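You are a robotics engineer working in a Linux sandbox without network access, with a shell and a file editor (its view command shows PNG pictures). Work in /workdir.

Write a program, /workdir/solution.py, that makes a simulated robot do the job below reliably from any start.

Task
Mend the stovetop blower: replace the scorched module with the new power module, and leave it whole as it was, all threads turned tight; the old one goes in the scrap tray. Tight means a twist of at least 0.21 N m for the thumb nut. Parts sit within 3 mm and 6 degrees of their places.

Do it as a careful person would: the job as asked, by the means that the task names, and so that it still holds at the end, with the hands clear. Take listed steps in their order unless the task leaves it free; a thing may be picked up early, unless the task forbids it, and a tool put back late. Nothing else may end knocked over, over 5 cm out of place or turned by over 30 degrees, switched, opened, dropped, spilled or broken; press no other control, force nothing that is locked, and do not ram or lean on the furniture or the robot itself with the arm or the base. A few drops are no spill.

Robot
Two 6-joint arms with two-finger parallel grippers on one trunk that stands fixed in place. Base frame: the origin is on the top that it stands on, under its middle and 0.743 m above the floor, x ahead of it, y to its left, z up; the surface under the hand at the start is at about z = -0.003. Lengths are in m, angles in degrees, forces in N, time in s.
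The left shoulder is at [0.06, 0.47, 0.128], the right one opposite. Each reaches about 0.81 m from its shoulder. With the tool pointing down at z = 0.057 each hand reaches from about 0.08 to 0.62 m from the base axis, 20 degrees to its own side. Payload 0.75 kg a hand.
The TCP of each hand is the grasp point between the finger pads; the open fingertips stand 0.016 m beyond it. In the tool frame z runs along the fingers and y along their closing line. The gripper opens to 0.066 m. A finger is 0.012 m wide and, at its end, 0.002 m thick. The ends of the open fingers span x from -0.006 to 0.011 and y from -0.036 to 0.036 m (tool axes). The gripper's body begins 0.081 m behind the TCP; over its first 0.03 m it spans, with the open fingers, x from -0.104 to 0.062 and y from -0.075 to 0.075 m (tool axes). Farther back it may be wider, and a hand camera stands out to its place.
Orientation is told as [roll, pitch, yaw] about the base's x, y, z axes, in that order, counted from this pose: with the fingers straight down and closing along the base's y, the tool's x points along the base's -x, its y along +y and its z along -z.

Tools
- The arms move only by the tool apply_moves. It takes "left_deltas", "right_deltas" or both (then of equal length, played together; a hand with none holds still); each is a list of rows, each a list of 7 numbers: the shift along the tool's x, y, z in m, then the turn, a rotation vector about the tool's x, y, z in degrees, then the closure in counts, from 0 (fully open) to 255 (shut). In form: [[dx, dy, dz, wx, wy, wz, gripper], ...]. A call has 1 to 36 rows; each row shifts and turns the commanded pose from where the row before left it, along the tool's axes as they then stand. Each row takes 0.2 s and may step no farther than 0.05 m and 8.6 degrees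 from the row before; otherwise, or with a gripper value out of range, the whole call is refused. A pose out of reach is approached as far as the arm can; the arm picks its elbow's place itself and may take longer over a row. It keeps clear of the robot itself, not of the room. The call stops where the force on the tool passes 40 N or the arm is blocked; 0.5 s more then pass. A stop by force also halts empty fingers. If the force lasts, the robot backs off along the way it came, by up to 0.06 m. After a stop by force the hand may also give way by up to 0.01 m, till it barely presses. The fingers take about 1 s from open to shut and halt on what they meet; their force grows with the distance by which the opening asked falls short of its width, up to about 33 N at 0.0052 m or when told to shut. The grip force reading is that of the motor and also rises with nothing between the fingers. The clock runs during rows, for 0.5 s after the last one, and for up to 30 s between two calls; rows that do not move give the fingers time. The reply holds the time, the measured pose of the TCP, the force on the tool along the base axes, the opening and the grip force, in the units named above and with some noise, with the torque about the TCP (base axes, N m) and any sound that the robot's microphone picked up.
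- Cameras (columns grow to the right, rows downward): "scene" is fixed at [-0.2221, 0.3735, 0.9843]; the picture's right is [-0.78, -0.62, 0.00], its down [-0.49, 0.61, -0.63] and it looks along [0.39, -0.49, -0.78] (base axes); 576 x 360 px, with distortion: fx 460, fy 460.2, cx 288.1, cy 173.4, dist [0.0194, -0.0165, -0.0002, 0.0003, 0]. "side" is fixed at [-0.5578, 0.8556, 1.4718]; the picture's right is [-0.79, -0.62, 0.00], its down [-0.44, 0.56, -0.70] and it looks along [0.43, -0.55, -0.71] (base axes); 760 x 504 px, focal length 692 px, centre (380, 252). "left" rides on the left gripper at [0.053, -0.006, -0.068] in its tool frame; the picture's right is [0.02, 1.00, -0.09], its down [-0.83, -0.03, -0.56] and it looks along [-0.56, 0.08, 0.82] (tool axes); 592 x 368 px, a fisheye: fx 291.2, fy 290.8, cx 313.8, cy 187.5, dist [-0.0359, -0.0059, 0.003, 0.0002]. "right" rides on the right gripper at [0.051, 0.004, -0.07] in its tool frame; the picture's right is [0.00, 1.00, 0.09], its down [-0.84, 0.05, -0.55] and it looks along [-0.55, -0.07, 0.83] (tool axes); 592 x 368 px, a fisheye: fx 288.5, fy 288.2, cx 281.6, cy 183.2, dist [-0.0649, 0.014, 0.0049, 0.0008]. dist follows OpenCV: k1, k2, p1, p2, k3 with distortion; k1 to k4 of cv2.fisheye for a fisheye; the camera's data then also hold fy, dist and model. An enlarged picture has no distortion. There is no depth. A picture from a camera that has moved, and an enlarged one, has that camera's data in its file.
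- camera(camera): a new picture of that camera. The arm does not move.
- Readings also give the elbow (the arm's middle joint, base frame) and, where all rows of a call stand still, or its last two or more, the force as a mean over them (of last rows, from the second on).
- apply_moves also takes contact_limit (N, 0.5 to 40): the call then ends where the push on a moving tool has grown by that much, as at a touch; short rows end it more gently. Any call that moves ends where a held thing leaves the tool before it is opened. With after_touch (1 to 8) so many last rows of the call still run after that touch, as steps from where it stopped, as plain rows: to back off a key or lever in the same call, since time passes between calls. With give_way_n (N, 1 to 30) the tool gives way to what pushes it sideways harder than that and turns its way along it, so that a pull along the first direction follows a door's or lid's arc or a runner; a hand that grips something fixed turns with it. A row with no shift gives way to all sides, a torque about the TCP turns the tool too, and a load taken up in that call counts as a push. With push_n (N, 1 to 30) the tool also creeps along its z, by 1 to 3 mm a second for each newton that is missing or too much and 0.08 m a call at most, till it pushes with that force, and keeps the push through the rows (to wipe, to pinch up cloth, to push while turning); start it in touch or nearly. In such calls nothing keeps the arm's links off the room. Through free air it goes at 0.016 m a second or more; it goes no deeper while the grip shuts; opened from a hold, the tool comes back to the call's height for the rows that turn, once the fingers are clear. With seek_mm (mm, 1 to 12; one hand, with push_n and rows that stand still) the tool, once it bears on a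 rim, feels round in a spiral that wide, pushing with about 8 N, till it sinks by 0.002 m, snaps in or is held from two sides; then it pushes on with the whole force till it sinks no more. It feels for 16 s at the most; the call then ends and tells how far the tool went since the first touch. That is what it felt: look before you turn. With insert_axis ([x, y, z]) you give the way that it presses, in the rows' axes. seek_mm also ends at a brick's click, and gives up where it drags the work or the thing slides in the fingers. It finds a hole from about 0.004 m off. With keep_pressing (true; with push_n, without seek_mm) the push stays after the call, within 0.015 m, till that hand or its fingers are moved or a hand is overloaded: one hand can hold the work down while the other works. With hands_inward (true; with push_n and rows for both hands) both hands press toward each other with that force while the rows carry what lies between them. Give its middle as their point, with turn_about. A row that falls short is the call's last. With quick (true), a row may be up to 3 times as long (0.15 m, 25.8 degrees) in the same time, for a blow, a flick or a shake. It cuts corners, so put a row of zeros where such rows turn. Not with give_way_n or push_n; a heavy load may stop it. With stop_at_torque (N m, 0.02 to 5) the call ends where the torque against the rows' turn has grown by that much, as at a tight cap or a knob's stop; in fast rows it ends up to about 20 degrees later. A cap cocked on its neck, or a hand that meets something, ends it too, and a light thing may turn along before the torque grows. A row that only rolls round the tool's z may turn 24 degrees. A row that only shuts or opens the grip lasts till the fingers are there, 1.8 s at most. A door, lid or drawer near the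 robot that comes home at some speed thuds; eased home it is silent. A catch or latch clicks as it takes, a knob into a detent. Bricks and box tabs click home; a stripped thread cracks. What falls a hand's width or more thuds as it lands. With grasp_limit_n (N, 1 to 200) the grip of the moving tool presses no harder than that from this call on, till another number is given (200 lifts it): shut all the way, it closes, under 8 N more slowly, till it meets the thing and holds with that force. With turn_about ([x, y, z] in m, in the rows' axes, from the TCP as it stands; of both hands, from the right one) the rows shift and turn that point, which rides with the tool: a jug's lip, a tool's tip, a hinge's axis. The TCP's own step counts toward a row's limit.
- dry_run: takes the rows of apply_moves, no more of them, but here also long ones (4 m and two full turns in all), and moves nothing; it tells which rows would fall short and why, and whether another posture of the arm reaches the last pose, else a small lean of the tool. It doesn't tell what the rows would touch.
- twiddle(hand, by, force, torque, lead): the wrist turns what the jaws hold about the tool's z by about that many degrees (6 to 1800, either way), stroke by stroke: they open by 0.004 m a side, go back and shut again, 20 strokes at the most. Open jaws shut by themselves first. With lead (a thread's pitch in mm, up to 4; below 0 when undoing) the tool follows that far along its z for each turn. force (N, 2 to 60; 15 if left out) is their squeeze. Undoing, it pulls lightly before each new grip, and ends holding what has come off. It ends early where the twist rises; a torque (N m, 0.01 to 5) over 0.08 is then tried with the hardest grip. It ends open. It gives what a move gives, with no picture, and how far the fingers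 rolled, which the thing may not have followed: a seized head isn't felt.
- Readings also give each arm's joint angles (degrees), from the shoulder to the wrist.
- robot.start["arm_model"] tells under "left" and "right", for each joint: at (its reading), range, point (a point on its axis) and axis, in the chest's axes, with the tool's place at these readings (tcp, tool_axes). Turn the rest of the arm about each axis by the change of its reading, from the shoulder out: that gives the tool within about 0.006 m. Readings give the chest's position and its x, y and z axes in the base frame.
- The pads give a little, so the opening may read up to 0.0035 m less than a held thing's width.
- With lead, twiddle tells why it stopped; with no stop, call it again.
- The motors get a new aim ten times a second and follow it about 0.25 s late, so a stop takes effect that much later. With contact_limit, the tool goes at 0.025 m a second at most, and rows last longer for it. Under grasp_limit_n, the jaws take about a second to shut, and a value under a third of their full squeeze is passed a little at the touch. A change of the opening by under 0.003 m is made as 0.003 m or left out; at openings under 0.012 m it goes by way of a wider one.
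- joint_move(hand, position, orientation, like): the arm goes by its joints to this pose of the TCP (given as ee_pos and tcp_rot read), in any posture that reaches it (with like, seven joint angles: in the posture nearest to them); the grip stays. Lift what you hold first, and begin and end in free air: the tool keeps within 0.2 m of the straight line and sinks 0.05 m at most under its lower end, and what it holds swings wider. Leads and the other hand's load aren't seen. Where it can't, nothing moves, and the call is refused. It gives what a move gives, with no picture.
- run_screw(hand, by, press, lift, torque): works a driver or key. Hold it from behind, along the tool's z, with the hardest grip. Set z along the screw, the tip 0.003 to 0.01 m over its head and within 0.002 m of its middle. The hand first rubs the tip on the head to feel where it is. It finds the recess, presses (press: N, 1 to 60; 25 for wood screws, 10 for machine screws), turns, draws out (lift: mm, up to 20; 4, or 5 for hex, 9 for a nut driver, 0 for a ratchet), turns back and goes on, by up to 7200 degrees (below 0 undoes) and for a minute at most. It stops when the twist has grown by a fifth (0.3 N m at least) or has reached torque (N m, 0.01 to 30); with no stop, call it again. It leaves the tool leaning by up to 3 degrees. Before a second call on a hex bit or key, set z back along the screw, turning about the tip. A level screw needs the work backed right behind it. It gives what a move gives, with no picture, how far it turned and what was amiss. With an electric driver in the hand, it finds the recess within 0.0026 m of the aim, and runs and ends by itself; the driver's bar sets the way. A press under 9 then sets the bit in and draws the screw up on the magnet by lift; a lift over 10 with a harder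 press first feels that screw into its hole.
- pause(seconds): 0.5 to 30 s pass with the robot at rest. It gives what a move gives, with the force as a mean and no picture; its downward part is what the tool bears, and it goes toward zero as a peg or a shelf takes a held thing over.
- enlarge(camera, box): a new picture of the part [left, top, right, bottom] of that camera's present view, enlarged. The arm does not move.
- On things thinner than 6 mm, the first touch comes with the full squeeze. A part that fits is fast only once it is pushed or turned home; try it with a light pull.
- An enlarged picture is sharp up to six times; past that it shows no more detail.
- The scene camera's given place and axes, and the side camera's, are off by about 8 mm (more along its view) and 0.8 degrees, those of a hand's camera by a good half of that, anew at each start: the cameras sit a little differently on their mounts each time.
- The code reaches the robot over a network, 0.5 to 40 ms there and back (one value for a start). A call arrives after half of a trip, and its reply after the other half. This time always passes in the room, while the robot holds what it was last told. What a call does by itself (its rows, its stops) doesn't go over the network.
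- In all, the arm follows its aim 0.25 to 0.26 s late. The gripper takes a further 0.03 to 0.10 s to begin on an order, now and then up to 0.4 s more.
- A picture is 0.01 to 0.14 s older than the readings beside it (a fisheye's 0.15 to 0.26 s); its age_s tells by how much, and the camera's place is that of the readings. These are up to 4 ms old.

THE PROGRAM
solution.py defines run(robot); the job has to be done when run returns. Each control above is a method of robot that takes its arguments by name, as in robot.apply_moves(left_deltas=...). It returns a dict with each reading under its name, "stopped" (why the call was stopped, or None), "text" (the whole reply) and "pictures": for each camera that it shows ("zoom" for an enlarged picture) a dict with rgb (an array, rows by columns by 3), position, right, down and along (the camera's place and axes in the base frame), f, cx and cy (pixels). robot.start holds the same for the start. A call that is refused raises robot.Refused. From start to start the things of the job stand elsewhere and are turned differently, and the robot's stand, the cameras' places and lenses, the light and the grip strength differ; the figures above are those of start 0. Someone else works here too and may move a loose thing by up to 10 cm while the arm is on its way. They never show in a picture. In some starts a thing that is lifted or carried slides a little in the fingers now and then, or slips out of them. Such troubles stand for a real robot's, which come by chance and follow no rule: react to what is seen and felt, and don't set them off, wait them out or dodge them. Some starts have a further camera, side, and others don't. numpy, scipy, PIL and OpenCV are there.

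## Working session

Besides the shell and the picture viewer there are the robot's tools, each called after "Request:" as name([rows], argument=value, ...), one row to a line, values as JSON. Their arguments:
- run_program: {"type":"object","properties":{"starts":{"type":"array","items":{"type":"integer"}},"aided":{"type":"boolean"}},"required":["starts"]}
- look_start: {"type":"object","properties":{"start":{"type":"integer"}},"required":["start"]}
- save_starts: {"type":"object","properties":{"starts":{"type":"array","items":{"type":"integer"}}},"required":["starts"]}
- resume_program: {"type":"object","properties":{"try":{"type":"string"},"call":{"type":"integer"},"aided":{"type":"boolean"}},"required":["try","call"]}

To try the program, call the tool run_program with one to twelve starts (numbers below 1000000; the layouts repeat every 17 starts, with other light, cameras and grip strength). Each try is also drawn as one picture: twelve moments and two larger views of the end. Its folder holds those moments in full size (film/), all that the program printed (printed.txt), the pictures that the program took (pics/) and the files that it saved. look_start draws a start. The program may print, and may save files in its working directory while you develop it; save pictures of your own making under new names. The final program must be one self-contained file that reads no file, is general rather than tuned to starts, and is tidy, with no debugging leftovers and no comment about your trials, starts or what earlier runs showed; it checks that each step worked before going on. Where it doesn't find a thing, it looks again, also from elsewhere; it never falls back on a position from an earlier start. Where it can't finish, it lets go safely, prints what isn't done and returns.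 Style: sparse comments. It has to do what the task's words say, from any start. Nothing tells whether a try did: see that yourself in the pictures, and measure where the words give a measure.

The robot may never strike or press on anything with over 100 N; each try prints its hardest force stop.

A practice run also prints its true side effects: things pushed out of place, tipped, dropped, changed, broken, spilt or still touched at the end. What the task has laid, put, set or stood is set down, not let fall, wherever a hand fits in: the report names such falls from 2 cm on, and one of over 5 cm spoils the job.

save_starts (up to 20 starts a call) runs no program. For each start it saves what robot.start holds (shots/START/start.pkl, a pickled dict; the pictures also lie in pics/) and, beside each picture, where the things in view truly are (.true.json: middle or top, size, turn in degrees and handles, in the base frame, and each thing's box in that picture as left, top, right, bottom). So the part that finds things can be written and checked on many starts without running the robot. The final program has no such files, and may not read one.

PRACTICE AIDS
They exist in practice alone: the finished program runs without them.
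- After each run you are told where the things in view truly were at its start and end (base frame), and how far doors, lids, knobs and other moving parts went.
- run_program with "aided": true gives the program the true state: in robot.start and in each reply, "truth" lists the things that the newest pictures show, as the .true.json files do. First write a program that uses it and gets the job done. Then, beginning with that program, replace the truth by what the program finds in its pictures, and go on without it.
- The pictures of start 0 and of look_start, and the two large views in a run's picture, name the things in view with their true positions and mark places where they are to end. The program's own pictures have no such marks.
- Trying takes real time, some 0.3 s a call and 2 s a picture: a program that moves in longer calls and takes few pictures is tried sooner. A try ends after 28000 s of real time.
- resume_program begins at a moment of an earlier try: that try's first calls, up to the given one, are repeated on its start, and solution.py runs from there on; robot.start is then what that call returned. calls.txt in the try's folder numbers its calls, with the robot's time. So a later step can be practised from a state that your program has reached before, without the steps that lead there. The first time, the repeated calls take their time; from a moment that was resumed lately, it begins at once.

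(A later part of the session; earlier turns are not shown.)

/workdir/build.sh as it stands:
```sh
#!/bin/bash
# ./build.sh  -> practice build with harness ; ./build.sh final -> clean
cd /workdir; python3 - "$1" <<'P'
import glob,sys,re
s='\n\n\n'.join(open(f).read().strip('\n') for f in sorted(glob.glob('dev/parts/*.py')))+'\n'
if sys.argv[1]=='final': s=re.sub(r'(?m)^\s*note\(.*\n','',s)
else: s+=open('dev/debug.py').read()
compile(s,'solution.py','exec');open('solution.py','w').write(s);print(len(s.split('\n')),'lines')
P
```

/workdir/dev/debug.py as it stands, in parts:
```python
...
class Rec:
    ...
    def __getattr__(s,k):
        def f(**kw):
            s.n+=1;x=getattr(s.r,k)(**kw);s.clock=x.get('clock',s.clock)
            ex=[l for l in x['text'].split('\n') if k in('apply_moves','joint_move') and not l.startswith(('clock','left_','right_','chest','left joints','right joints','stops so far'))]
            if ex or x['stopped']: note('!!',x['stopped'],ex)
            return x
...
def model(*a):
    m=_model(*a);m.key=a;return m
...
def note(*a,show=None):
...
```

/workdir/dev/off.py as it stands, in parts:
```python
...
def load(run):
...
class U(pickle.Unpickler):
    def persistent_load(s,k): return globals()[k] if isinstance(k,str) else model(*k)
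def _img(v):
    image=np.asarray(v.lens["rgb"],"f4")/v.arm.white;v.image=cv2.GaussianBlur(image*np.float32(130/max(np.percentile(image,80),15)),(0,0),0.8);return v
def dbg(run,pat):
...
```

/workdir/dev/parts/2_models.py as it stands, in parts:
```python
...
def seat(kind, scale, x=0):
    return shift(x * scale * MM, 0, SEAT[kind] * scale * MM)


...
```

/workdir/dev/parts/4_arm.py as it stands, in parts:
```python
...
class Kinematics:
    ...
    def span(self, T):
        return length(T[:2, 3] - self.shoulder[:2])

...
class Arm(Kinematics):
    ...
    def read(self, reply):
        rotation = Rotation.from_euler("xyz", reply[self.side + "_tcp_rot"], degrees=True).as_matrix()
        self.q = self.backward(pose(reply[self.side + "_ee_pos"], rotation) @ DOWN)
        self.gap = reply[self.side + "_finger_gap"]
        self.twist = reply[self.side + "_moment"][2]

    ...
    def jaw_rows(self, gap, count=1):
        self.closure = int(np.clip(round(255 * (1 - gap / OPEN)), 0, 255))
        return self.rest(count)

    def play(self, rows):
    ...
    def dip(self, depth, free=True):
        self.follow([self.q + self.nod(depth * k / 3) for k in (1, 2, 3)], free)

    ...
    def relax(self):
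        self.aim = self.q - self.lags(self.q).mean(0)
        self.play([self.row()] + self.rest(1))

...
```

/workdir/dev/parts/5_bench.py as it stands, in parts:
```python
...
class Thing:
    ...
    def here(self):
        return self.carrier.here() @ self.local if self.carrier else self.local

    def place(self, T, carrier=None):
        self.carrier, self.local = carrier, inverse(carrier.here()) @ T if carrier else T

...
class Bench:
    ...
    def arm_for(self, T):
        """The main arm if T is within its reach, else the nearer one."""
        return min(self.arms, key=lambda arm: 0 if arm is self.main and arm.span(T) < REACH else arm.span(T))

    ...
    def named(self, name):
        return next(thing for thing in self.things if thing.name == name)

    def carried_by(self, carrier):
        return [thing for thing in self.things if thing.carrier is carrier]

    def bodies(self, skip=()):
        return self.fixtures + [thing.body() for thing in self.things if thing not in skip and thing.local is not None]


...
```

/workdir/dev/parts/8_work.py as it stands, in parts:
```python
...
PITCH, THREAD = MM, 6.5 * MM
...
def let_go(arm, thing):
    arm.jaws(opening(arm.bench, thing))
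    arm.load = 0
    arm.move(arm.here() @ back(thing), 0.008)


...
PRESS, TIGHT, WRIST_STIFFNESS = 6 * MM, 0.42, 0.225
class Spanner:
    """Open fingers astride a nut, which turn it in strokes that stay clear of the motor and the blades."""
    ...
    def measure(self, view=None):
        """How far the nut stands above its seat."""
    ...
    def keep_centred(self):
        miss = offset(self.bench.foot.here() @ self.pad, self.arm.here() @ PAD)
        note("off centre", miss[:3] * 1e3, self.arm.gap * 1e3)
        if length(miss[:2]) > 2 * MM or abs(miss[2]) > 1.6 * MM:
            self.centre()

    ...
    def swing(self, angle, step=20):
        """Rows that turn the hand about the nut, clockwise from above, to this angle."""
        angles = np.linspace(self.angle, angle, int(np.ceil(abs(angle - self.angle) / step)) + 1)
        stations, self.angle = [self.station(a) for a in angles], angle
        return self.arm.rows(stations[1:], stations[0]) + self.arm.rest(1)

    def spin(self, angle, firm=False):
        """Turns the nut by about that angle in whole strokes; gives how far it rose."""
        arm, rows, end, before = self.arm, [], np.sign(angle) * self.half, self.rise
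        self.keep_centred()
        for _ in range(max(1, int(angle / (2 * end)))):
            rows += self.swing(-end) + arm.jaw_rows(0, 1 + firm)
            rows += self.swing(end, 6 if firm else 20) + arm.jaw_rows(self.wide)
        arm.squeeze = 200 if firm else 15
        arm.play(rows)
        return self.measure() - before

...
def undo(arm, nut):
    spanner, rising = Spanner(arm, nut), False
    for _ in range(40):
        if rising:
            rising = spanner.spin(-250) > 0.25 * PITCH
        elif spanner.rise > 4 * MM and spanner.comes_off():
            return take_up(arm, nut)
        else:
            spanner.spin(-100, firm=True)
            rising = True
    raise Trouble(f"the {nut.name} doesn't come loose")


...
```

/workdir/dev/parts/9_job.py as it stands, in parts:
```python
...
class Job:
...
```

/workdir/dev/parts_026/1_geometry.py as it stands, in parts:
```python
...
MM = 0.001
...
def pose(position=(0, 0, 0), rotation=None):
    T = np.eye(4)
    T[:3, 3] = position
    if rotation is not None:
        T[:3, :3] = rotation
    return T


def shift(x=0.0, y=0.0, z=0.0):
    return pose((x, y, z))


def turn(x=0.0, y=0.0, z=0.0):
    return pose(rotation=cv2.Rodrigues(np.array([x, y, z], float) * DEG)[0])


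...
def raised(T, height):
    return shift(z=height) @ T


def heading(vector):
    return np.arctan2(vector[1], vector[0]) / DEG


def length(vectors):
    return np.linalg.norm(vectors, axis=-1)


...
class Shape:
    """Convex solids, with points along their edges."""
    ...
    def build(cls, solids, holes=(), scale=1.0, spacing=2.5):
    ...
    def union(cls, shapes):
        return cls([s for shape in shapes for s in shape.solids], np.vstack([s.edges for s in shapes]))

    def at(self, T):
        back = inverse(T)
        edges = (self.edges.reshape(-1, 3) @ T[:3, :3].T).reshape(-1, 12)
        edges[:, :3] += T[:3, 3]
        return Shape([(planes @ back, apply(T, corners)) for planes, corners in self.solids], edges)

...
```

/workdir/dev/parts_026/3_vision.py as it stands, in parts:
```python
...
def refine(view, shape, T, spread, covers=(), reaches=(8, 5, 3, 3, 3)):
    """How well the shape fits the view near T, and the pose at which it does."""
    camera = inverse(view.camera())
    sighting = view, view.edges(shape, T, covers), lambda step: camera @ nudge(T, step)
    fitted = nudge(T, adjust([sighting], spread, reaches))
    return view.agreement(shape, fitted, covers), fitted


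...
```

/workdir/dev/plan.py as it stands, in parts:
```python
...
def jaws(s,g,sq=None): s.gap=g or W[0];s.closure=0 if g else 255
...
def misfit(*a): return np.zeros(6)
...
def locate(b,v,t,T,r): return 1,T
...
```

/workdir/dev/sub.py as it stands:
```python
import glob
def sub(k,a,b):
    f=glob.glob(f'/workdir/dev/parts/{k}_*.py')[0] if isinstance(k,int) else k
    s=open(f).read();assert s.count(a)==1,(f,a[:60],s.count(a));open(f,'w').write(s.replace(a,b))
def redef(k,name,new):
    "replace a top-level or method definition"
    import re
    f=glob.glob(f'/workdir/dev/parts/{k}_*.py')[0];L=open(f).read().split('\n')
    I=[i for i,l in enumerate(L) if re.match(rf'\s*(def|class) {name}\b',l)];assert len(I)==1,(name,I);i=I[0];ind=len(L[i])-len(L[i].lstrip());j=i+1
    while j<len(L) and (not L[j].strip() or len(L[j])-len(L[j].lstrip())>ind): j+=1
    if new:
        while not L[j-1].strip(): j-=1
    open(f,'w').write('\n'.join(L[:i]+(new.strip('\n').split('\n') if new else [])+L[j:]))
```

View /workdir/pics/m.png

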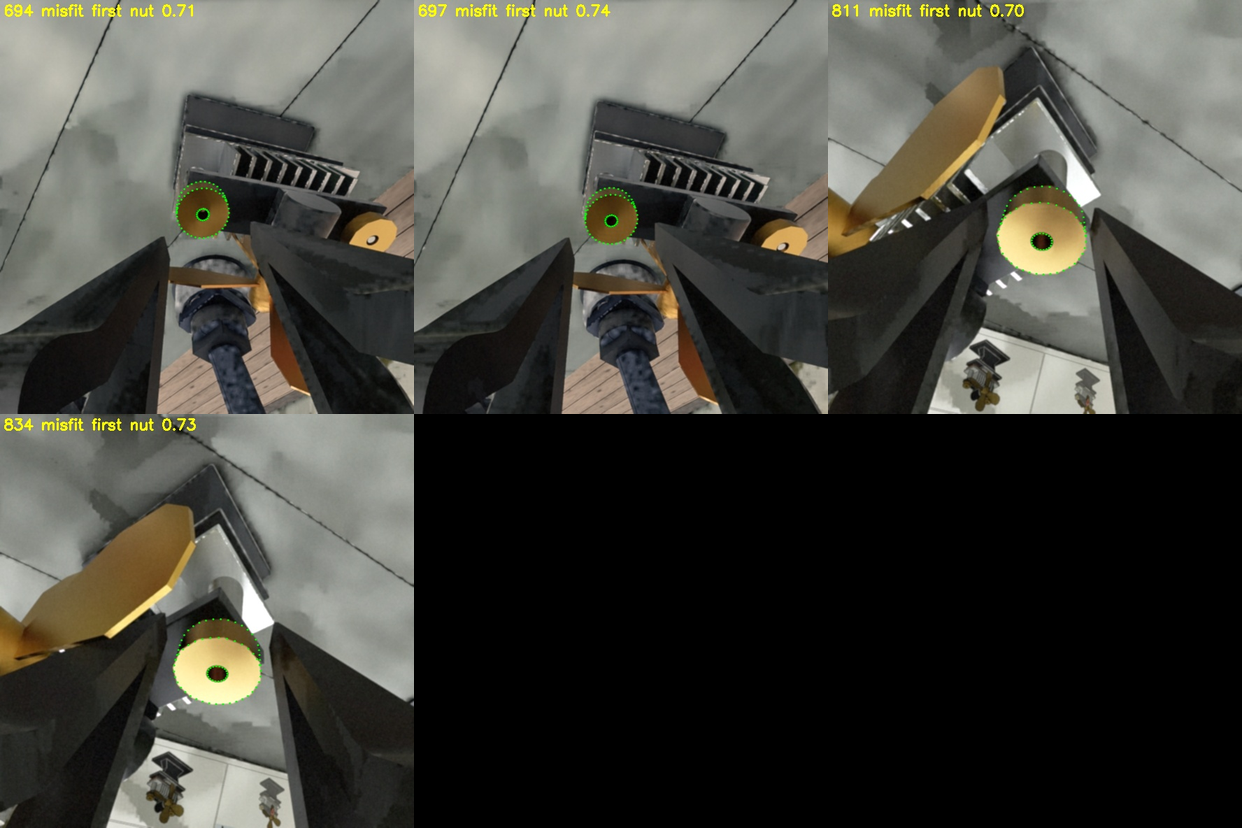

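```bash
cd /workdir && ./lg '027*start88' 569 606 | cut -c1-200; grep '!!' runs/027_start88/log.txt | cut -c1-400; ./sh_ 4 0.55 '88:057*look,058*look,059*look'
```

```text
569 look blower .58 [.1 -.2 -.5 0 0 .1]
569 misfit second nut .74 [-.7 -.3 6.6 .5 -.7 0]
569 ===== tighten second nut 1358 1090
570 stroke room 40 70.00 [-66.6 15.1 81.0 -1.7 84.1 151.4]
572 look blower .60 [.4 .4 0 0 -.1 0]
572 misfit second nut .67 [-.4 0 7.5 .4 -.6 0]
577 off centre [-.1 -.6 -1.2] 35.90
581 look blower .60 [-1.9 1.4 -.7 0 0 -1.2]
581 misfit second nut .65 [-.3 .1 6.8 .4 -.3 0]
581 off centre [2.3 -1.2 -.9] 36.00
591 look blower .59 [-8.4 11.3 .6 -.1 0 -9.5]
591 misfit second nut .77 [-.3 .1 4.9 0 -.4 0]
591 off centre [18.7 -14.3 -.8] 36.00
599 !! None ['left hand out of reach, approached as far as the arm can: row 5 (row 5: joint 6 at its end (1 is at the shoulder); short by .002 m and 5.0 degrees)']
600 AGAIN a pose was out of reach
603 stroke room 50 15.00 [-67.8 10.6 87.4 -1.6 82.2 -144.1]
603 AGAIN there is no clear way for the arm
606 stroke room 50 15.00 [-67.8 10.6 87.4 -1.6 82.2 -144.1]
606 AGAIN there is no clear way for the arm
599 !! None ['left hand out of reach, approached as far as the arm can: row 5 (row 5: joint 6 at its end (1 is at the shoulder); short by 0.002 m and 5.0 degrees)']
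3
```

View /workdir/pics/m.png

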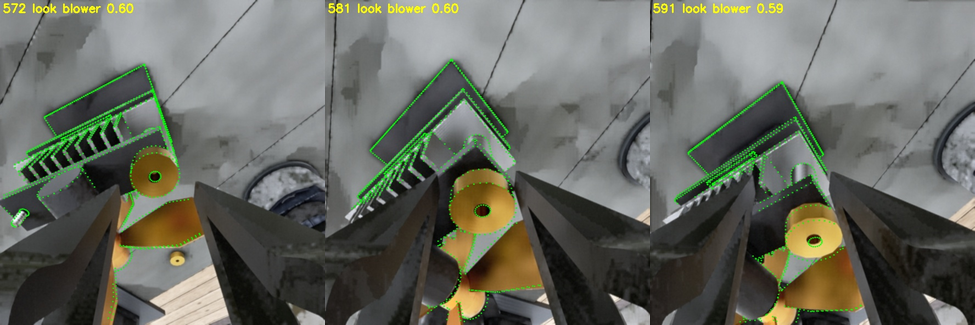

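```bash
cd /workdir && for s in 85 86 90 96 101; do echo "## $s"; for n in $(grep -E '^[0-9]+ AGAIN (stopped|the fingers)' runs/027_start$s/log.txt | cut -d' ' -f1 | head -2); do ./lg "027*start$s" $((n-4)) $((n+9)) | grep -v -E 'AGAIN|grip ' | cut -c1-95; echo; done; done | grep -v 'off centre' | head -90
```

```text
## 85
756 closed first nut .13 [0 .1 -.5 -.1 .2 -.1]
757 !! stopped in row 7 (left hand): the held thing left the tool; the commanded pose is now th
764 confirm first nut .59 [138.2 202.0 -5.1]
767 look first nut .60 [-.4 .8 1.5 0 0 -.1]

848 !! stopped in row 32 (left hand): the held thing left the tool; the commanded pose is now t
852 stroke room 50 -100.00 [-85.6 3.8 97.4 4.3 77.3 -137.1]
854 look blower .20 [14.4 .7 -.2 0 0 -5.8]
858 confirm blower .55 [134.5 54.4 -3.7]
858 stroke room 50 -100.00 [-82.7 3.2 97.8 4.1 77.3 -100.5]

## 86
407 closed motor bracket -1.16 [.2 -.4 -.1 .2 .5 -.1]
409 look motor bracket .63 [0 .1 -15.3 .2 -.1 -.6]
410 !! stopped in row 28 (right hand): the held thing left the tool; the commanded pose is now 
416 confirm motor bracket .20 [219.3 -95.5 -12.6]
418 confirm motor bracket .21 [224.0 -97.0 13.2]
420 confirm motor bracket .22 [220.6 -109.0 18.1]

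## 90
284 closed power module -.89 [.4 -.9 -1.5 -.1 .2 .1]
286 look power module .63 [.7 -.7 -.4 .5 -.1 .1]
287 !! stopped in row 31 (right hand): the held thing left the tool; the commanded pose is now 
294 confirm power module .68 [79.5 -102.6 -6.2]

366 look copper plate .81 [.2 .2 -2.3 1.1 0 .2]
366 entry 0 0 [6.9 9.0] [.7 .4 60.9 1.8 .6 0]
367 !! stopped in row 4 (left hand): the held thing left the tool; the commanded pose is now th
374 confirm copper plate .72 [215.9 210.6 -5.2]

## 96
368 look heat sink .75 [-.2 -.8 .2 -1.6 .3 0]
368 entry 0 0 [6.5 4.1] [-.5 -.3 49.3 -1.8 .6 .1]
369 !! stopped in row 11 (right hand): the force on the tool passed its limit at 44 N (the read
373 look heat sink .75 [-.6 -2.0 12.5 -2.0 .4 .4]
375 look blower .61 [.4 .4 .7 .3 -.1 -.2]
377 look heat sink .75 [0 -.5 .1 0 .1 0]

## 101
286 closed power module -1.00 [-.6 .2 -.6 -.1 0 0]
287 !! stopped in row 9 (left hand): the held thing left the tool; the commanded pose is now th
294 confirm power module .82 [204.4 194.3 -3.9]
297 look power module .85 [.3 -.2 -.4 0 0 -.1]

345 closed copper plate 8.70 [-.9 -.9 -2.6 0 -.1 .2]
350 look copper plate .74 [-.1 -.2 .1 0 -.1 0]
```

```bash
cd /workdir && python3 - <<'E'
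import sys;sys.path.insert(0,'dev')
from sub import *
sub('build.sh',"else: s+=open('dev/debug.py').read()","else: s+=open('dev/debug.py').read()+(open('dev/'+sys.argv[1]+'.py').read() if sys.argv[1] else '')")
sub('dev/debug.py',"s.clock=x.get('clock',s.clock)","s.clock=x.get('clock',s.clock);s.last=x")
sub(8,"for _ in range(max(1, int(angle / (2 * end)))):","for _ in range(np.clip(int(angle / (2 * end)), 1, 5)):")
sub(8,"rising = spanner.spin(-250) > 0.25 * PITCH","rising = spanner.spin(-250) + spanner.spin(-100) > 0.3 * PITCH")
E
cat > dev/x1.py <<'E'

def tru(nut):
    T=REC.last.get('truth') or []
    f=[t for t in T if t['name'] in('blower foot','heat sink','motor bracket')]
    n=[t for t in T if t['name']=='thumb nut' and length(np.array(t['centre'][:2])-nut.here()[:2,3])<.045]
    return (n[0]['yaw'] if n else np.nan,f[0]['yaw'] if f else np.nan,n[0]['centre'][2]*1e3 if n else np.nan)
def stroke(sp,sense,press,limit=.42):
    arm=sp.arm;sp.keep_centred();arm.squeeze=200;peak=0
    arm.play(sp.swing(-sense*sp.half)+arm.jaw_rows(0,3));f0=REC.last[arm.side+'_force'][2]
    if press: arm.dip(press*MM*(arm.span(arm.here())/.4)**2,free=False)
    note('S',sense,press,arm.span(arm.here()),f0,np.array(REC.last[arm.side+'_force']),*tru(sp.nut))
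    while peak<limit and sense*sp.angle<sp.half:
        arm.play(sp.swing(sense*min(sp.half,sense*sp.angle+(14 if peak<.2 and sense>0 else 7)),6))
        tw=sense*(WRIST_STIFFNESS*(arm.aim-arm.q)[5]+arm.twist)/2;peak=max(peak,tw)
        note('T',sp.angle,(arm.aim-arm.q)[5],arm.twist,arm.gap*1e3,*tru(sp.nut))
    arm.relax();arm.jaws(sp.wide);sp.measure();return peak
def probe(bench,nut):
    arm=bench.arm_for(nut.here());sp=Spanner(arm,nut)
    stroke(sp,-1,6,.6);stroke(sp,-1,0,.6)
    for k in range(14):
        if stroke(sp,1,6)>.38: break
    let_go(arm,nut)
def down(bench,nut):
    arm=bench.arm_for(nut.here());sp=Spanner(arm,nut)
    for k in range(30):
        note('D',*tru(nut))
        if sp.rise<1.9*MM: break
        sp.spin((sp.rise-1.6*MM)/PITCH*360)
    let_go(arm,nut)
def some(bench,nut):
    arm=bench.arm_for(nut.here());sp=Spanner(arm,nut)
    for k in range(int(round(240/(2*sp.half)))):
        if stroke(sp,1,6)>.38: break
    let_go(arm,nut)
def loosen(bench,nut):
    arm=bench.arm_for(nut.here());sp=Spanner(arm,nut)
    stroke(sp,-1,6,.6);stroke(sp,-1,6,.6);stroke(sp,-1,0,.6);let_go(arm,nut)
_sv=Job.survey
def survey(self,bench,_):
    _sv(self,bench,_);N=[t for t in bench.things if t.kind=='nut']
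    self.steps=[(a,n) for a in (probe,take_off,put_on,down,some,some,some,some,loosen) for n in N]
Job.survey=survey
E
./build.sh x1
```

```text
1675 lines
```

Request:
run_program(starts=[4,8,12,16,9], aided=true)

```text
start 4: the program ran to its end; ended at 2181 s after 1095 calls; force stops 0; side effects: the hand isn't clear of sf prop; picture: runs/028_start4/film.png
truly, at the start (base frame, m): blower foot middle [0.185, -0.064, 0.073], turned -92.0 degrees; power module middle [-0.004, -0.181, -0.002], turned -175.0 degrees; copper plate middle [0.185, -0.064, 0.089], turned -92.0 degrees; heat sink middle [0.185, -0.064, 0.113], turned -92.0 degrees; motor bracket middle [0.172, -0.064, 0.153], turned -92.0 degrees; propeller middle [0.141, -0.063, 0.159], turned -92.0 degrees; thumb nut middle [0.187, -0.012, 0.15], turned -33.0 degrees; thumb nut middle [0.183, -0.116, 0.151], turned 156.0 degrees; scorched module middle [0.185, -0.064, 0.079], turned -92.0 degrees; scrap top [0.191, -0.242, -0.004], turned -104.0 degrees; leaflet middle [0.386, 0.395, 0.132], turned -106.0 degrees; scrap tray middle [0.191, -0.242, 0.004], turned -104.0 degrees
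truly, at the end (base frame, m): blower foot middle [0.183, -0.058, 0.073], turned 172.0 degrees; power module middle [-0.004, -0.181, -0.002], turned -175.0 degrees; heat sink middle [0.182, -0.059, 0.113], turned 173.0 degrees; motor bracket middle [0.184, -0.045, 0.153], turned 173.0 degrees; propeller middle [0.188, -0.014, 0.159], turned 173.0 degrees; thumb nut middle [0.234, -0.065, 0.15], turned -82.0 degrees; thumb nut middle [0.131, -0.052, 0.15], turned 30.0 degrees; scrap top [0.191, -0.242, -0.004], turned -104.0 degrees; scrap tray middle [0.191, -0.242, 0.004], turned -104.0 degrees; leaflet middle [0.386, 0.395, 0.132], turned -106.0 degrees
Trying again: stopped in row 27 (right hand): the held thing left the tool; the commanded pose is now the measured one
Trying again: stopped in row 21 (right hand): the held thing left the tool; the commanded pose is now the measured one
done 1095 2070

start 8: the program ran to its end; ended at 2665 s after 1328 calls; force stops 0; side effects: none; picture: runs/028_start8/film.png
truly, at the start (base frame, m): blower foot middle [0.132, 0.002, 0.068], turned -72.0 degrees; power module middle [0.04, -0.147, -0.004], turned -155.0 degrees; copper plate middle [0.132, 0.002, 0.084], turned -72.0 degrees; heat sink middle [0.132, 0.002, 0.107], turned -72.0 degrees; motor bracket middle [0.12, -0.002, 0.145], turned -72.0 degrees; propeller middle [0.092, -0.012, 0.15], turned -72.0 degrees; thumb nut middle [0.117, 0.049, 0.141], turned 54.0 degrees; thumb nut middle [0.148, -0.046, 0.142], turned 105.0 degrees; scorched module middle [0.132, 0.002, 0.074], turned -72.0 degrees; scrap top [0.22, -0.119, -0.006], turned 24.0 degrees; leaflet middle [0.362, 0.297, 0.133], turned -78.0 degrees; scrap tray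 middle [0.22, -0.119, 0.002], turned 24.0 degrees
truly, at the end (base frame, m): blower foot middle [0.102, -0.025, 0.068], turned -134.0 degrees; power module middle [0.04, -0.147, -0.004], turned -155.0 degrees; copper plate middle [0.102, -0.025, 0.084], turned -134.0 degrees; heat sink middle [0.102, -0.025, 0.107], turned -134.0 degrees; motor bracket middle [0.092, -0.016, 0.145], turned -133.0 degrees; propeller middle [0.071, 0.004, 0.15], turned -133.0 degrees; thumb nut middle [0.136, 0.011, 0.141], turned 68.0 degrees; thumb nut middle [0.068, -0.061, 0.141], turned -6.0 degrees; scrap top [0.22, -0.119, -0.006], turned 24.0 degrees; scrap tray middle [0.22, -0.119, 0.002], turned 24.0 degrees; leaflet middle [0.362, 0.297, 0.133], turned -78.0 degrees
Trying again: the blower has moved
done 1328 2371

start 12: the program ran to its end; ended at 1312 s after 594 calls; force stops 0; side effects: none; picture: runs/028_start12/film.png
truly, at the start (base frame, m): blower foot middle [0.092, -0.126, 0.072], turned -137.0 degrees; power module middle [0.207, -0.093, 0.004], turned -137.0 degrees; copper plate middle [0.092, -0.126, 0.087], turned -137.0 degrees; heat sink middle [0.092, -0.126, 0.108], turned -137.0 degrees; motor bracket middle [0.084, -0.117, 0.144], turned -137.0 degrees; propeller middle [0.064, -0.097, 0.15], turned -137.0 degrees; thumb nut middle [0.126, -0.094, 0.141], turned -137.0 degrees; thumb nut middle [0.058, -0.159, 0.141], turned 100.0 degrees; scorched module middle [0.092, -0.126, 0.077], turned -137.0 degrees; scrap top [0.237, -0.335, 0.003], turned -92.0 degrees; leaflet middle [0.39, 0.294, 0.133], turned -91.0 degrees; scrap tray middle [0.237, -0.335, 0.011], turned -92.0 degrees
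truly, at the end (base frame, m): blower foot middle [0.057, -0.114, 0.072], turned -72.0 degrees; power module middle [0.207, -0.093, 0.004], turned -137.0 degrees; copper plate middle [0.057, -0.114, 0.087], turned -72.0 degrees; heat sink middle [0.057, -0.114, 0.108], turned -72.0 degrees; motor bracket middle [0.045, -0.117, 0.144], turned -72.0 degrees; propeller middle [0.019, -0.126, 0.15], turned -72.0 degrees; thumb nut middle [0.043, -0.07, 0.141], turned 81.0 degrees; thumb nut middle [0.072, -0.159, 0.141], turned -24.0 degrees; scrap top [0.237, -0.335, 0.003], turned -92.0 degrees; scrap tray middle [0.237, -0.335, 0.011], turned -92.0 degrees; leaflet middle [0.39, 0.294, 0.133], turned -91.0 degrees
Trying again: the blower has moved
Trying again: the hand can't get at the first nut
Trying again: the hand can't get at the first nut
Trying again: the hand can't get at the first nut
FAILED at 594 some first nut Trouble("the hand can't get at the first nut")

start 16: the program ran to its end; ended at 2093 s after 1072 calls; force stops 0; side effects: none; picture: runs/028_start16/film.png
truly, at the start (base frame, m): blower foot middle [0.161, 0.017, 0.072], turned -108.0 degrees; power module middle [0.199, 0.189, 0.005], turned -54.0 degrees; copper plate middle [0.161, 0.017, 0.087], turned -107.0 degrees; heat sink middle [0.161, 0.017, 0.109], turned -107.0 degrees; motor bracket middle [0.149, 0.02, 0.145], turned -107.0 degrees; propeller middle [0.122, 0.029, 0.15], turned -107.0 degrees; thumb nut middle [0.175, 0.061, 0.142], turned -11.0 degrees; thumb nut middle [0.147, -0.028, 0.141], turned -107.0 degrees; scorched module middle [0.161, 0.017, 0.078], turned -107.0 degrees; scrap top [0.09, -0.226, 0.003], turned -23.0 degrees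; leaflet middle [0.446, 0.29, 0.139], turned -86.0 degrees; scrap tray middle [0.09, -0.226, 0.011], turned -23.0 degrees
truly, at the end (base frame, m): blower foot middle [0.156, 0.02, 0.072], turned -129.0 degrees; power module middle [0.199, 0.189, 0.005], turned -54.0 degrees; copper plate middle [0.156, 0.021, 0.087], turned -129.0 degrees; heat sink middle [0.156, 0.021, 0.109], turned -129.0 degrees; motor bracket middle [0.147, 0.029, 0.145], turned -129.0 degrees; propeller middle [0.126, 0.046, 0.15], turned -129.0 degrees; thumb nut middle [0.186, 0.057, 0.141], turned 117.0 degrees; thumb nut middle [0.127, -0.016, 0.141], turned 136.0 degrees; scorched module middle [0.156, 0.021, 0.078], turned -129.0 degrees; scrap top [0.09, -0.226, 0.003], turned -23.0 degrees; scrap tray middle [0.09, -0.226, 0.011], turned -23.0 degrees; leaflet middle [0.446, 0.29, 0.139], turned -86.0 degrees
done 1072 1930

start 9: the program ran to its end; ended at 1842 s after 812 calls; force stops 0; side effects: sf nut2 is still touched; picture: runs/028_start9/film.png
truly, at the start (base frame, m): blower foot middle [0.136, -0.013, 0.077], turned -100.0 degrees; power module middle [0.043, -0.113, 0.002], turned -159.0 degrees; copper plate middle [0.136, -0.013, 0.093], turned -100.0 degrees; heat sink middle [0.136, -0.013, 0.117], turned -100.0 degrees; motor bracket middle [0.123, -0.01, 0.157], turned -100.0 degrees; propeller middle [0.093, -0.005, 0.163], turned -100.0 degrees; thumb nut middle [0.146, 0.038, 0.155], turned -116.0 degrees; thumb nut middle [0.127, -0.064, 0.153], turned -100.0 degrees; scorched module middle [0.136, -0.013, 0.083], turned -100.0 degrees; scrap top [0.222, -0.257, 0.0], turned -89.0 degrees; leaflet middle [0.326, 0.369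, 0.12], turned -76.0 degrees; scrap tray middle [0.222, -0.257, 0.008], turned -89.0 degrees
truly, at the end (base frame, m): blower foot middle [0.128, -0.022, 0.077], turned -121.0 degrees; power module middle [0.043, -0.113, 0.002], turned -159.0 degrees; copper plate middle [0.128, -0.022, 0.093], turned -121.0 degrees; heat sink middle [0.128, -0.022, 0.117], turned -121.0 degrees; motor bracket middle [0.117, -0.015, 0.157], turned -121.0 degrees; propeller middle [0.083, 0.116, 0.009], turned 15.0 degrees; thumb nut middle [0.155, 0.023, 0.153], turned -64.0 degrees; thumb nut middle [0.102, -0.066, 0.153], turned -65.0 degrees; scorched module middle [0.128, -0.022, 0.083], turned -121.0 degrees; scrap top [0.222, -0.257, 0.0], turned -89.0 degrees; scrap tray middle [0.222, -0.257, 0.008], turned -89.0 degrees; leaflet middle [0.326, 0.369, 0.12], turned -76.0 degrees
Trying again: stopped in row 3 (right hand): the held thing left the tool; the commanded pose is now the measured one
Trying again: the hand doesn't fit where it has to go
Trying again: the hand doesn't fit where it has to go
FAILED at 812 down first nut Trouble('stopped in row 2 (right hand): the held thing left the tool; the commanded pose is now the measured one')
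```

```bash
cd /workdir && cat > tx <<'E'
#!/usr/bin/env python3
import sys,glob,re,numpy as np
for d in sorted(glob.glob('/workdir/runs/'+sys.argv[1])):
    print('##',d.split('start')[1],end='');S=None
    def flush():
        global S
        if S and len(S)>1:
            a=np.array(S[1:]);rel=lambda n,f:(n-f+180)%360-180
            print('[%s%.0f F%.0f/%.0f %.0f>%.0f %.0f/%.0f%s]'%('+' if S[0][0]>0 else '-',S[0][1],S[0][3],S[0][6],rel(*S[0][7:9]),rel(*a[-1,4:6]),np.median(a[:,1]*22.5+a[:,2]*100)/2,abs(a[:,1]*22.5+a[:,2]*100).max()/2,' B%.0f'%rel(a[-1,5],S[0][8]) if abs(rel(a[-1,5],S[0][8]))>1 else ''),end='')
        S=None
    for l in open(d+'/log.txt'):
        w=l.replace('[',' ').replace(']',' ').split()
        if len(w)<2: continue
        if w[1]=='=====': flush();print('\n'+w[0],*w[2:4],end=': ');st=w[2]
        if w[1]=='S': flush();S=[[float(x) for x in w[2:]]]
        if w[1]=='T': S.append([float(x) for x in w[2:]])
        if w[1]=='misfit' and st!='take_off': flush();print(w[-4],end=' ')
        if w[1]=='AGAIN': print('{'+w[0],l.split(None,2)[2].strip()[:30]+'}',end=' ')
    print()
E
chmod +x tx; ./tx '028*start16'; ./tx '028*start4'
```

```text
## 16
0 survey 0: 
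74 probe first: 1.5 [-6 F0/8 100>151 -8/11]1.6 [-0 F-0/-0 149>-162 -7/11]1.7 [+6 F2/7 -162>148 7/10]1.9 [+6 F0/9 151>101 8/10]1.7 [+6 F-0/6 102>56 7/12]1.7 [+6 F0/7 56>11 8/11]1.5 [+6 F-0/9 11>-35 9/10]1.5 [+6 F0/8 -34>-79 6/8]1.4 [+6 F1/8 -78>-124 5/7]1.3 [+6 F3/6 -120>-168 10/11]1.3 [+6 F2/5 -168>145 5/9]1.1 [+6 F-1/8 145>100 7/11]0.9 [+6 F0/8 103>56 8/10]0.8 [+6 F0/7 57>14 14/28]0.6 [+6 F2/7 13>-1 41/48]0.5 
257 probe second: 0.4 [-6 F0/7 0>57 -11/33]0.6 [-0 F2/2 56>138 -6/8]0.7 [+6 F1/7 138>66 7/8]0.6 [+6 F-0/10 63>0 26/47 B-7]0.9 
331 take_off first: 
442 take_off second: 
572 put_on first: 6.2 
613 put_on second: 7.1 
658 down first: 6.4 6.6 6.5 5.2 5.0 4.2 4.1 2.8 2.4 1.8 
712 down second: 5.9 5.7 4.5 3.9 3.0 2.5 2.2 1.5 
751 some first: 2.1 [+6 F1/8 -29>-77 7/12]1.2 [+6 F0/10 -76>-125 8/12]1.2 [+6 F-0/9 -124>-169 6/7]1.2 [+6 F0/10 -166>146 5/10]1.1 [+6 F-0/7 147>104 22/35]1.1 
813 some second: 0.5 [+6 F1/5 61>51 56/56]0.1 
832 some first: 1.1 [+6 F-0/9 104>96 46/53 B-5]1.3 
849 some second: 0.2 [+6 F0/5 51>51 49/49 B-3]-0.1 
867 some first: 1.1 [+6 F-0/9 96>96 41/51 B-4]1.0 
894 some second: 0.2 [+6 F1/6 51>51 47/47 B-4]-0.1 
912 some first: 0.9 [+6 F-1/7 96>96 44/50 B-5]1.1 
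936 some second: 0.2 [+6 F-1/8 51>51 44/44 B-3]0.0 
952 loosen first: 0.9 [-6 F1/16 96>151 -10/35]1.1 [-6 F-0/9 149>-161 -6/9]1.4 [-0 F-1/-1 -162>-114 -4/8]1.5 
1004 loosen second: 0.5 [-6 F-1/8 51>102 -13/32]-0.6 [-6 F-0/10 104>-175 -6/10]-0.8 [-0 F0/0 -176>-96 -7/10]-0.5 
## 4
0 survey 0: 
73 probe first: 2.1 [-6 F0/6 59>119 -9/12]2.4 [-0 F-0/-0 119>172 -9/12]2.8 [+6 F1/15 172>113 8/11]3.0 [+6 F2/14 117>60 10/11]3.2 [+6 F3/7 61>1 6/13]3.3 [+6 F0/11 1>-61 9/9]3.7 [+6 F0/8 -59>-113 7/10]4.0 [+6 F-0/9 -112>-170 9/12]4.2 [+6 F1/7 -169>131 7/12]4.4 [+6 F1/7 128>68 8/10]4.5 [+6 F6/7 69>21 8/9]4.7 [+6 F4/7 21>0 30/59]5.0 
224 probe second: 2.4 [-6 F-1/10 -112>-33 -10/12]2.5 [-0 F1/1 -34>47 -7/15]2.6 [+6 F2/9 48>-31 7/10]2.9 [+6 F0/6 -32>-112 8/10]3.0 [+6 F-0/6 -112>166 9/11]3.0 [+6 F0/8 166>85 8/10]2.8 [+6 F2/8 86>6 6/7]2.7 [+6 F-0/6 7>-69 6/9]2.3 [+6 F-0/8 -68>-148 9/11]2.0 [+6 F0/5 -148>132 7/9]1.8 [+6 F0/8 132>53 5/8]1.5 [+6 F2/6 57>0 20/65]1.0 
385 take_off first: 
503 take_off second: 
569 put_on first: 7.5 
598 put_on second: 7.9 
630 down first: 7.9 7.9 7.5 7.1 6.7 6.6 6.3 6.0 5.7 5.8 5.7 {707 stopped in row 27 (right hand)} 1.5 
725 down second: 8.4 8.1 6.8 5.9 4.7 3.5 2.2 2.2 2.3 2.2 2.3 2.3 2.2 2.3 2.3 2.3 2.3 {801 stopped in row 21 (right hand)} 1.3 
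815 some first: 0.0 [+6 F-0/8 -47>-47 34/67 B-4]-0.1 
832 some second: 1.2 [+6 F-1/9 -13>-13 35/62 B-3]1.2 
851 some first: -0.1 [+6 F1/6 -46>-47 31/57 B-4]-0.2 
874 some second: 1.1 [+6 F3/9 -14>-14 36/64 B-3]1.3 
897 some first: -0.3 [+6 F-1/8 -46>-47 32/62]-0.5 
914 some second: 1.2 [+6 F0/7 -14>-13 40/65 B-3]1.2 
936 some first: -0.2 [+6 F0/7 -47>-47 30/56 B-4]-0.2 
954 some second: 1.0 [+6 F1/11 -14>-13 38/64 B-4]1.1 
972 loosen first: -0.1 [-6 F1/6 -46>2 -11/30]0.2 [-6 F1/7 2>53 -7/14]0.3 [-0 F1/1 55>106 -9/13]0.4 
1029 loosen second: 0.5 [-6 F-0/10 -13>57 -10/35]0.9 [-6 F0/9 57>138 -8/11]1.2 [-0 F-1/-1 137>-142 -8/10]1.7 
```

```bash
cd /workdir && python3 - <<'E'
import glob,numpy as np
for d in sorted(glob.glob('runs/028*')):
    print('##',d[-7:]);D={}
    for l in open(d+'/log.txt'):
        w=l.replace('[',' ').replace(']',' ').split()
        if len(w)<2: continue
        if w[1]=='=====': st=('init' if w[2]=='probe' else 're',w[3])
        if w[1]=='T': D.setdefault(st,[]).append([float(x) for x in w[2:]])
    for k,a in D.items():
        a=np.array(a);a=a[~np.isnan(a).any(1)];r=np.degrees(np.unwrap(np.radians(a[:,4]-a[:,5])));r-=r.min()
        tw=(a[:,1]*22.5+a[:,2]*100)/2;dn=np.r_[False,np.diff(r)<-1]
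        print(k,' '.join('%d:%d..%d'%(z,r[a[:,6]==z].min(),r[a[:,6]==z].max()) for z in np.unique(a[:,6])),'|',' '.join('%d/%d'%(x,t) for x,t in zip(r[dn&(r<42)],tw[dn&(r<42)])))
E
./tx '028*start8' | cut -c1-420 | tail -12;  ./tx '028*start12' | cut -c1-420|tail -5
```

```text
## start12
('init', 'first') 141:0..52 | 39/8 27/1 20/11 7/27 0/33
('init', 'second') 141:0..333 142:340..400 | 29/8 17/20 3/31 0/46
## start16
('init', 'first') 141:0..228 142:237..559 | 34/10 21/17 15/28 6/34 0/47
('init', 'second') 141:0..138 | 32/7 18/22 12/26 5/32 0/35
('re', 'first') 141:0..221 | 38/5 25/9 13/21 7/31 0/39
('re', 'second') 141:0..213 | 
## _start4
('init', 'first') 149:0..113 150:131..476 151:478..532 | 41/8 28/9 21/3 17/6 11/28 4/31 0/58
('init', 'second') 149:0..118 150:132..469 151:483..767 | 29/5 15/19 3/32 0/64
('re', 'first') 149:0..123 150:130..153 | 
('re', 'second') 149:0..127 150:135..232 | 
## _start8
('init', 'first') 141:0..234 142:217..231 | 32/7 19/18 6/31 2/30 0/54
('init', 'second') 141:0..279 142:292..636 143:643..688 | 28/6 16/19 3/35 0/56
('re', 'first') 141:0..171 | 0/41
('re', 'second') 141:0..246 | 1/35
## _start9
('init', 'first') 153:0..21 154:36..380 155:393..633 | 36/6 21/10 8/7 0/9
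('init', 'second') 153:0..135 | 31/5 17/20 11/30 4/37 0/56
934 down first: 5.5 5.8 5.9 5.9 5.8 5.9 6.4 6.3 6.6 {988 the blower has moved} 1.2 
1007 down second: 6.1 5.9 4.5 3.4 2.0 2.2 1.7 
1044 some first: 1.9 [+6 F0/16 31>31 46/46]1.6 
1061 some second: 0.9 [+6 F2/7 -99>-118 27/63 B-3]0.9 
1080 some first: 0.8 [+6 F-1/8 31>31 49/56 B-5]0.8 
1102 some second: 0.6 [+6 F0/8 -118>-118 61/61 B-10]1.2 
1118 some first: 0.7 [+6 F-0/13 31>31 53/53 B-3]0.6 
1140 some second: 0.9 [+6 F2/10 -118>-118 47/47 B-3]1.1 
1159 some first: 0.8 [+6 F-1/6 31>31 48/60 B-3]0.7 
1180 some second: 0.7 [+6 F1/9 -118>-118 31/57 B-3]0.7 
1201 loosen first: 0.6 [-6 F-1/12 31>87 -10/35]0.8 [-6 F-1/13 84>143 -8/11]0.9 [-0 F2/2 141>-159 -8/10]1.1 
1259 loosen second: 0.6 [-6 F0/7 -118>-34 -9/36]1.5 [-6 F1/10 -33>48 -7/11]2.0 [-0 F-0/-0 48>128 -8/11]2.5 
414 put_on first: 5.7 
447 put_on second: 5.3 
476 down first: 6.1 6.0 5.8 5.6 5.4 5.3 5.1 5.1 5.0 4.8 4.5 2.3 2.1 1.9 
561 down second: 5.5 4.8 3.7 2.8 1.7 
585 some first: {586 the hand can't get at the firs} {589 the hand can't get at the firs} {592 the hand can't get at the firs} 
```

```bash
cd /workdir/dev
cat > t1.py <<'E'
exec(open('off.py').read())
def level(b,T): return shift(*T[:2,3],b.table)@turn(z=heading(T[:2,0]))
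for run,lo,hi in (('028*start4',73,224),('028*start4',630,707),('028*start8',934,988),('028*start12',476,560),('027*start92',893,1077),('028*start4',224,385)):
    out=[];T=None;o2=[]
    for n,J,(v,name,_) in dbg(run,'*_misfit'):
        if not lo<int(n.split(':')[1][:4])<hi: continue
        b=J.bench;nut=[t for t in b.things if t.name==name][0]
        if T is None: T=b.foot.here();r=nut.local[2,3]-nut.seat[2,3]
        nut.local=raised(nut.seat,r)
        s,T=locate(b,v,b.foot,level(b,T),.02);b.foot.place(T)
        try: r=misfit(b,v,nut)[2]
        except Trouble: pass
        out.append('%.1f'%(r*1e3));o2.append('%.1f'%((T[2,3]-b.table)*1e3))
    print(run,lo,*out,'\n    z',*o2)
E
time python3 t1.py; cd ..; ./sh_ 4 0.55 '028_start4:007*look,009*look,020*look' '028_start8:094*look'
```

```text
4Traceback (most recent call last):
  File "/workdir/dev/t1.py", line 5, in <module>
    for n,J,(v,name,_) in dbg(run,'*_misfit'):
                          ~~~^^^^^^^^^^^^^^^^
  File "<string>", line 39, in dbg
  File "<string>", line 32, in persistent_load
KeyError: 'probe'

real	0m0.646s
user	0m0.696s
sys	0m0.062s
```

View /workdir/pics/m.png

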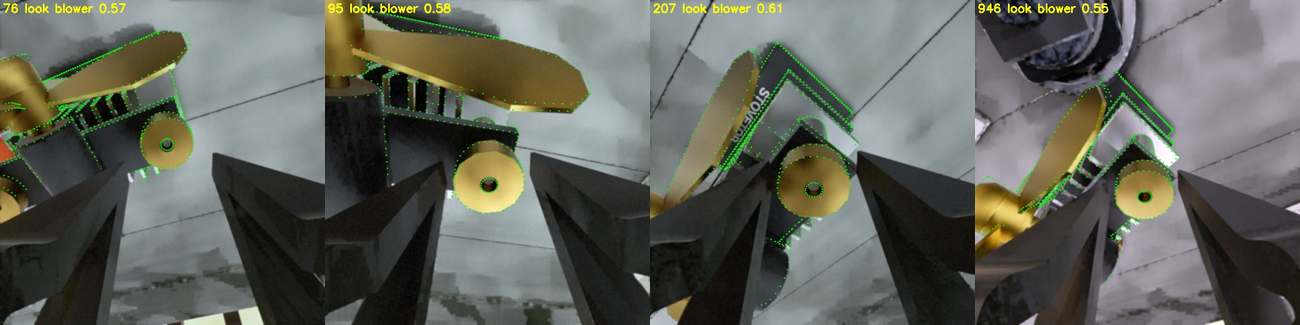

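```bash
cd /workdir/dev && sed -i 's/return globals()\[k\] if isinstance(k,str) else model(\*k)$/return globals().get(k,k) if isinstance(k,str) else cmodel(*k)/' off.py && cat >> off.py <<'E'
import functools
cmodel=functools.lru_cache(None)(lambda *k:model(*k))
E
time python3 t1.py
```

```text
028*start4 73 2.1 2.4 2.8 3.1 3.2 3.1 2.6 2.6 2.7 1.8 1.8 1.8 1.9 
    z 0.4 0.6 0.4 -0.4 -0.5 -0.3 0.1 -0.5 -0.8 0.0 -0.2 -0.0 -0.5
028*start4 630 7.8 7.9 7.6 7.3 6.9 4.1 4.0 3.9 3.5 3.4 2.6 
    z -0.3 -0.1 -0.9 -1.3 -2.1 0.3 -0.5 -0.9 -1.7 -1.6 -0.9
028*start8 934 5.4 5.6 5.8 5.6 5.4 5.5 5.8 5.6 1.7 
    z 0.3 -0.1 -1.1 -1.7 -2.1 -3.2 -4.3 -4.0 -0.3
028*start12 476 5.9 5.8 5.5 5.3 4.8 4.6 4.2 3.9 3.5 3.1 2.7 2.5 2.2 1.9 
    z 0.1 0.2 0.0 -0.0 -0.1 -0.1 -0.2 -0.0 -0.1 -0.2 -0.1 -0.1 -0.0 0.0
027*start92 893 4.4 3.6 2.5 1.5 2.1 1.9 1.5 2.1 1.5 2.1 2.3 2.2 1.9 1.9 1.8 1.7 2.0 2.0 1.9 1.8 2.0 1.9 2.1 1.6 
    z 1.8 1.8 1.8 2.3 1.9 1.7 2.0 2.0 2.1 1.8 1.5 1.4 1.6 2.0 1.6 1.5 1.8 1.8 1.7 1.7 1.9 1.4 1.6 1.5
028*start4 224 2.1 2.4 2.6 2.9 3.1 3.0 2.8 2.7 2.4 2.1 1.9 1.6 1.0 
    z 0.3 0.3 0.6 0.5 0.2 0.3 0.1 0.2 0.2 0.0 0.3 0.1 0.6
real	0m32.732s
user	0m32.155s
sys	0m0.702s
```

```bash
cd /workdir/dev && cat > mkset.py <<'E'
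exec(open('off.py').read())
# views with true rise from run 028
STOP={}
SET=[]
for d in sorted(glob.glob('/workdir/runs/028*')):
    rec=[];last=None;pend=[]
    for l in open(d+'/log.txt'):
        w=l.replace('[',' ').replace(']',' ').split()
        if len(w)<2: continue
        if w[1]=='=====': st=('init' if w[2]=='probe' else 're',w[3]);act=w[2];last=None
        if w[1]=='T': last=[float(x) for x in w[6:9]];rec.append((st,None,last))
        if w[1]=='misfit':
            cur=int(w[0])
            if last and act!='down': rec.append((st,cur,last))
        if w[1]=='D': rec.append((st,cur,[float(x) for x in w[2:5]]))
    z0={'t4':149.16,'t8':140.72,'t9':153.42,'12':140.56,'16':140.85}[d[-2:]]
    for st in {r[0] for r in rec}:
        R=[r for r in rec if r[0]==st and not np.isnan(r[2]).any()];a=np.array([r[2] for r in R])
        if not len(a): continue
        ph=(a[:,0]-a[:,1])/360
        c=0 if st[0]=='init' else {('t4','first'):-47,('t4','second'):-13,('16','first'):96,('16','second'):51,('t8','first'):31,('t8','second'):-118}.get((d[-2:],st[1]))
        if c is None: continue
        fr=ph-c/360;rise=fr+np.round(a[:,2]-z0-fr)
        for r,x in zip(R,rise):
            if r[1]:
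                J,(v,name,T)=U(open(d+'/dbg/%04d_misfit.pkl'%r[1],'rb')).load();SET.append((d[-2:]+st[0][0]+st[1][0],r[1],x,J.bench,v,name))
SET.sort(key=lambda s:s[:2])
E
cat > t2.py <<'E'
exec(open('mkset.py').read())
def level(b,T): return shift(*T[:2,3],b.table)@turn(z=heading(T[:2,0]))
R={}
for k,n,x,b,v,name in SET:
    _img(v);nut=b.named(name);nut.local=raised(nut.seat,x*MM);b.foot.place(level(b,b.foot.here()))
    N=nut.here();cov=b.bodies([nut])
    for _ in range(2): s,N=refine(v,nut.shape,N,[.004,.004,.006,.3,.3,.01],cov,(20,14,9,6,4,3,3))
    a=(N[2,3]-b.table-nut.seat[2,3])*1e3
    sh=Shape.union([b.foot.shape]+[p.shape.at(p.local) for p in b.carried_by(b.foot) if p.kind!='nut'])
    T=pose((N-nut.here())[:3,3]*[1,1,0])@b.foot.here()
    s,T=refine(v,sh,T,[.005,.005,.002,.2,.2,6],[nut.shape.at(N)],(14,9,6,4,3,3));b.foot.place(T)
    try: r=misfit(b,v,nut)[2]*1e3
    except Trouble: r=99
    R.setdefault(k,[]).append((x,a-x,r-x,s))
for k,a in R.items():
    a=np.array(a);print(k,len(a),'size',np.percentile(a[:,1],[0,20,50,80,100]).round(1),'par',np.percentile(a[:,2],[0,20,50,80,100]).round(1),a[:,3].min().round(2))
E
time python3 t2.py; cd ..; ./sh_ 2 1.1 '028_start4:009*look,020*look'
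```

```text
12if 4 size [0.6 0.6 0.6 0.8 1.1] par [0.8 0.8 0.9 0.9 1. ] 0.57
12is 8 size [0.7 1.  1.1 1.3 1.6] par [0.8 0.9 1.3 1.4 1.5] 0.58
16if 15 size [0.2 0.4 0.5 0.6 0.7] par [0.4 0.4 0.5 0.7 0.8] 0.57
16is 4 size [0.2 0.3 0.4 0.5 0.5] par [0.3 0.4 0.5 0.7 1. ] 0.57
16rf 21 size [-0.3  0.2  0.4  0.5  1.4] par [-0.4  0.2  0.5  0.6  1.2] 0.52
16rs 15 size [-1.2 -0.1  0.3  0.5  0.6] par [-0.3 -0.1  0.3  0.4  0.9] 0.5
t4if 12 size [0.7 1.3 1.5 1.6 1.7] par [-0.6  0.9  1.5  1.6  1.7] 0.57
t4is 12 size [0.8 1.4 1.6 1.7 1.9] par [0.7 0.9 1.4 1.5 1.5] 0.57
t4rf 19 size [0.5 1.1 1.3 1.5 1.9] par [-0.1  0.   0.9  1.4  1.7] 0.55
t4rs 25 size [0.7 1.3 1.6 1.8 2.1] par [0.9 1.2 1.4 1.6 2.3] 0.55
t8if 7 size [1.1 1.4 1.4 1.5 1.5] par [-0.1  0.7  1.   1.2  1.4] 0.55
t8is 11 size [1.  1.3 1.4 1.5 1.6] par [1.2 1.3 1.5 1.6 1.7] 0.56
t8rf 17 size [0.7 1.1 1.2 1.3 1.3] par [-0.3  1.1  1.4  1.9  2.2] 0.49
t8rs 14 size [0.7 1.3 1.5 1.6 1.9] par [0.4 1.  1.3 1.6 1.6] 0.54
t9if 16 size [1.  1.1 1.6 2.1 2.4] par [0.9 1.1 1.5 2.  2.2] 0.6
t9is 4 size [1.  1.5 1.9 2.2 2.4] par [0.9 1.5 2.  2.2 2.4] 0.61
2
real	0m17.689s
user	0m16.985s
sys	0m0.809s
```

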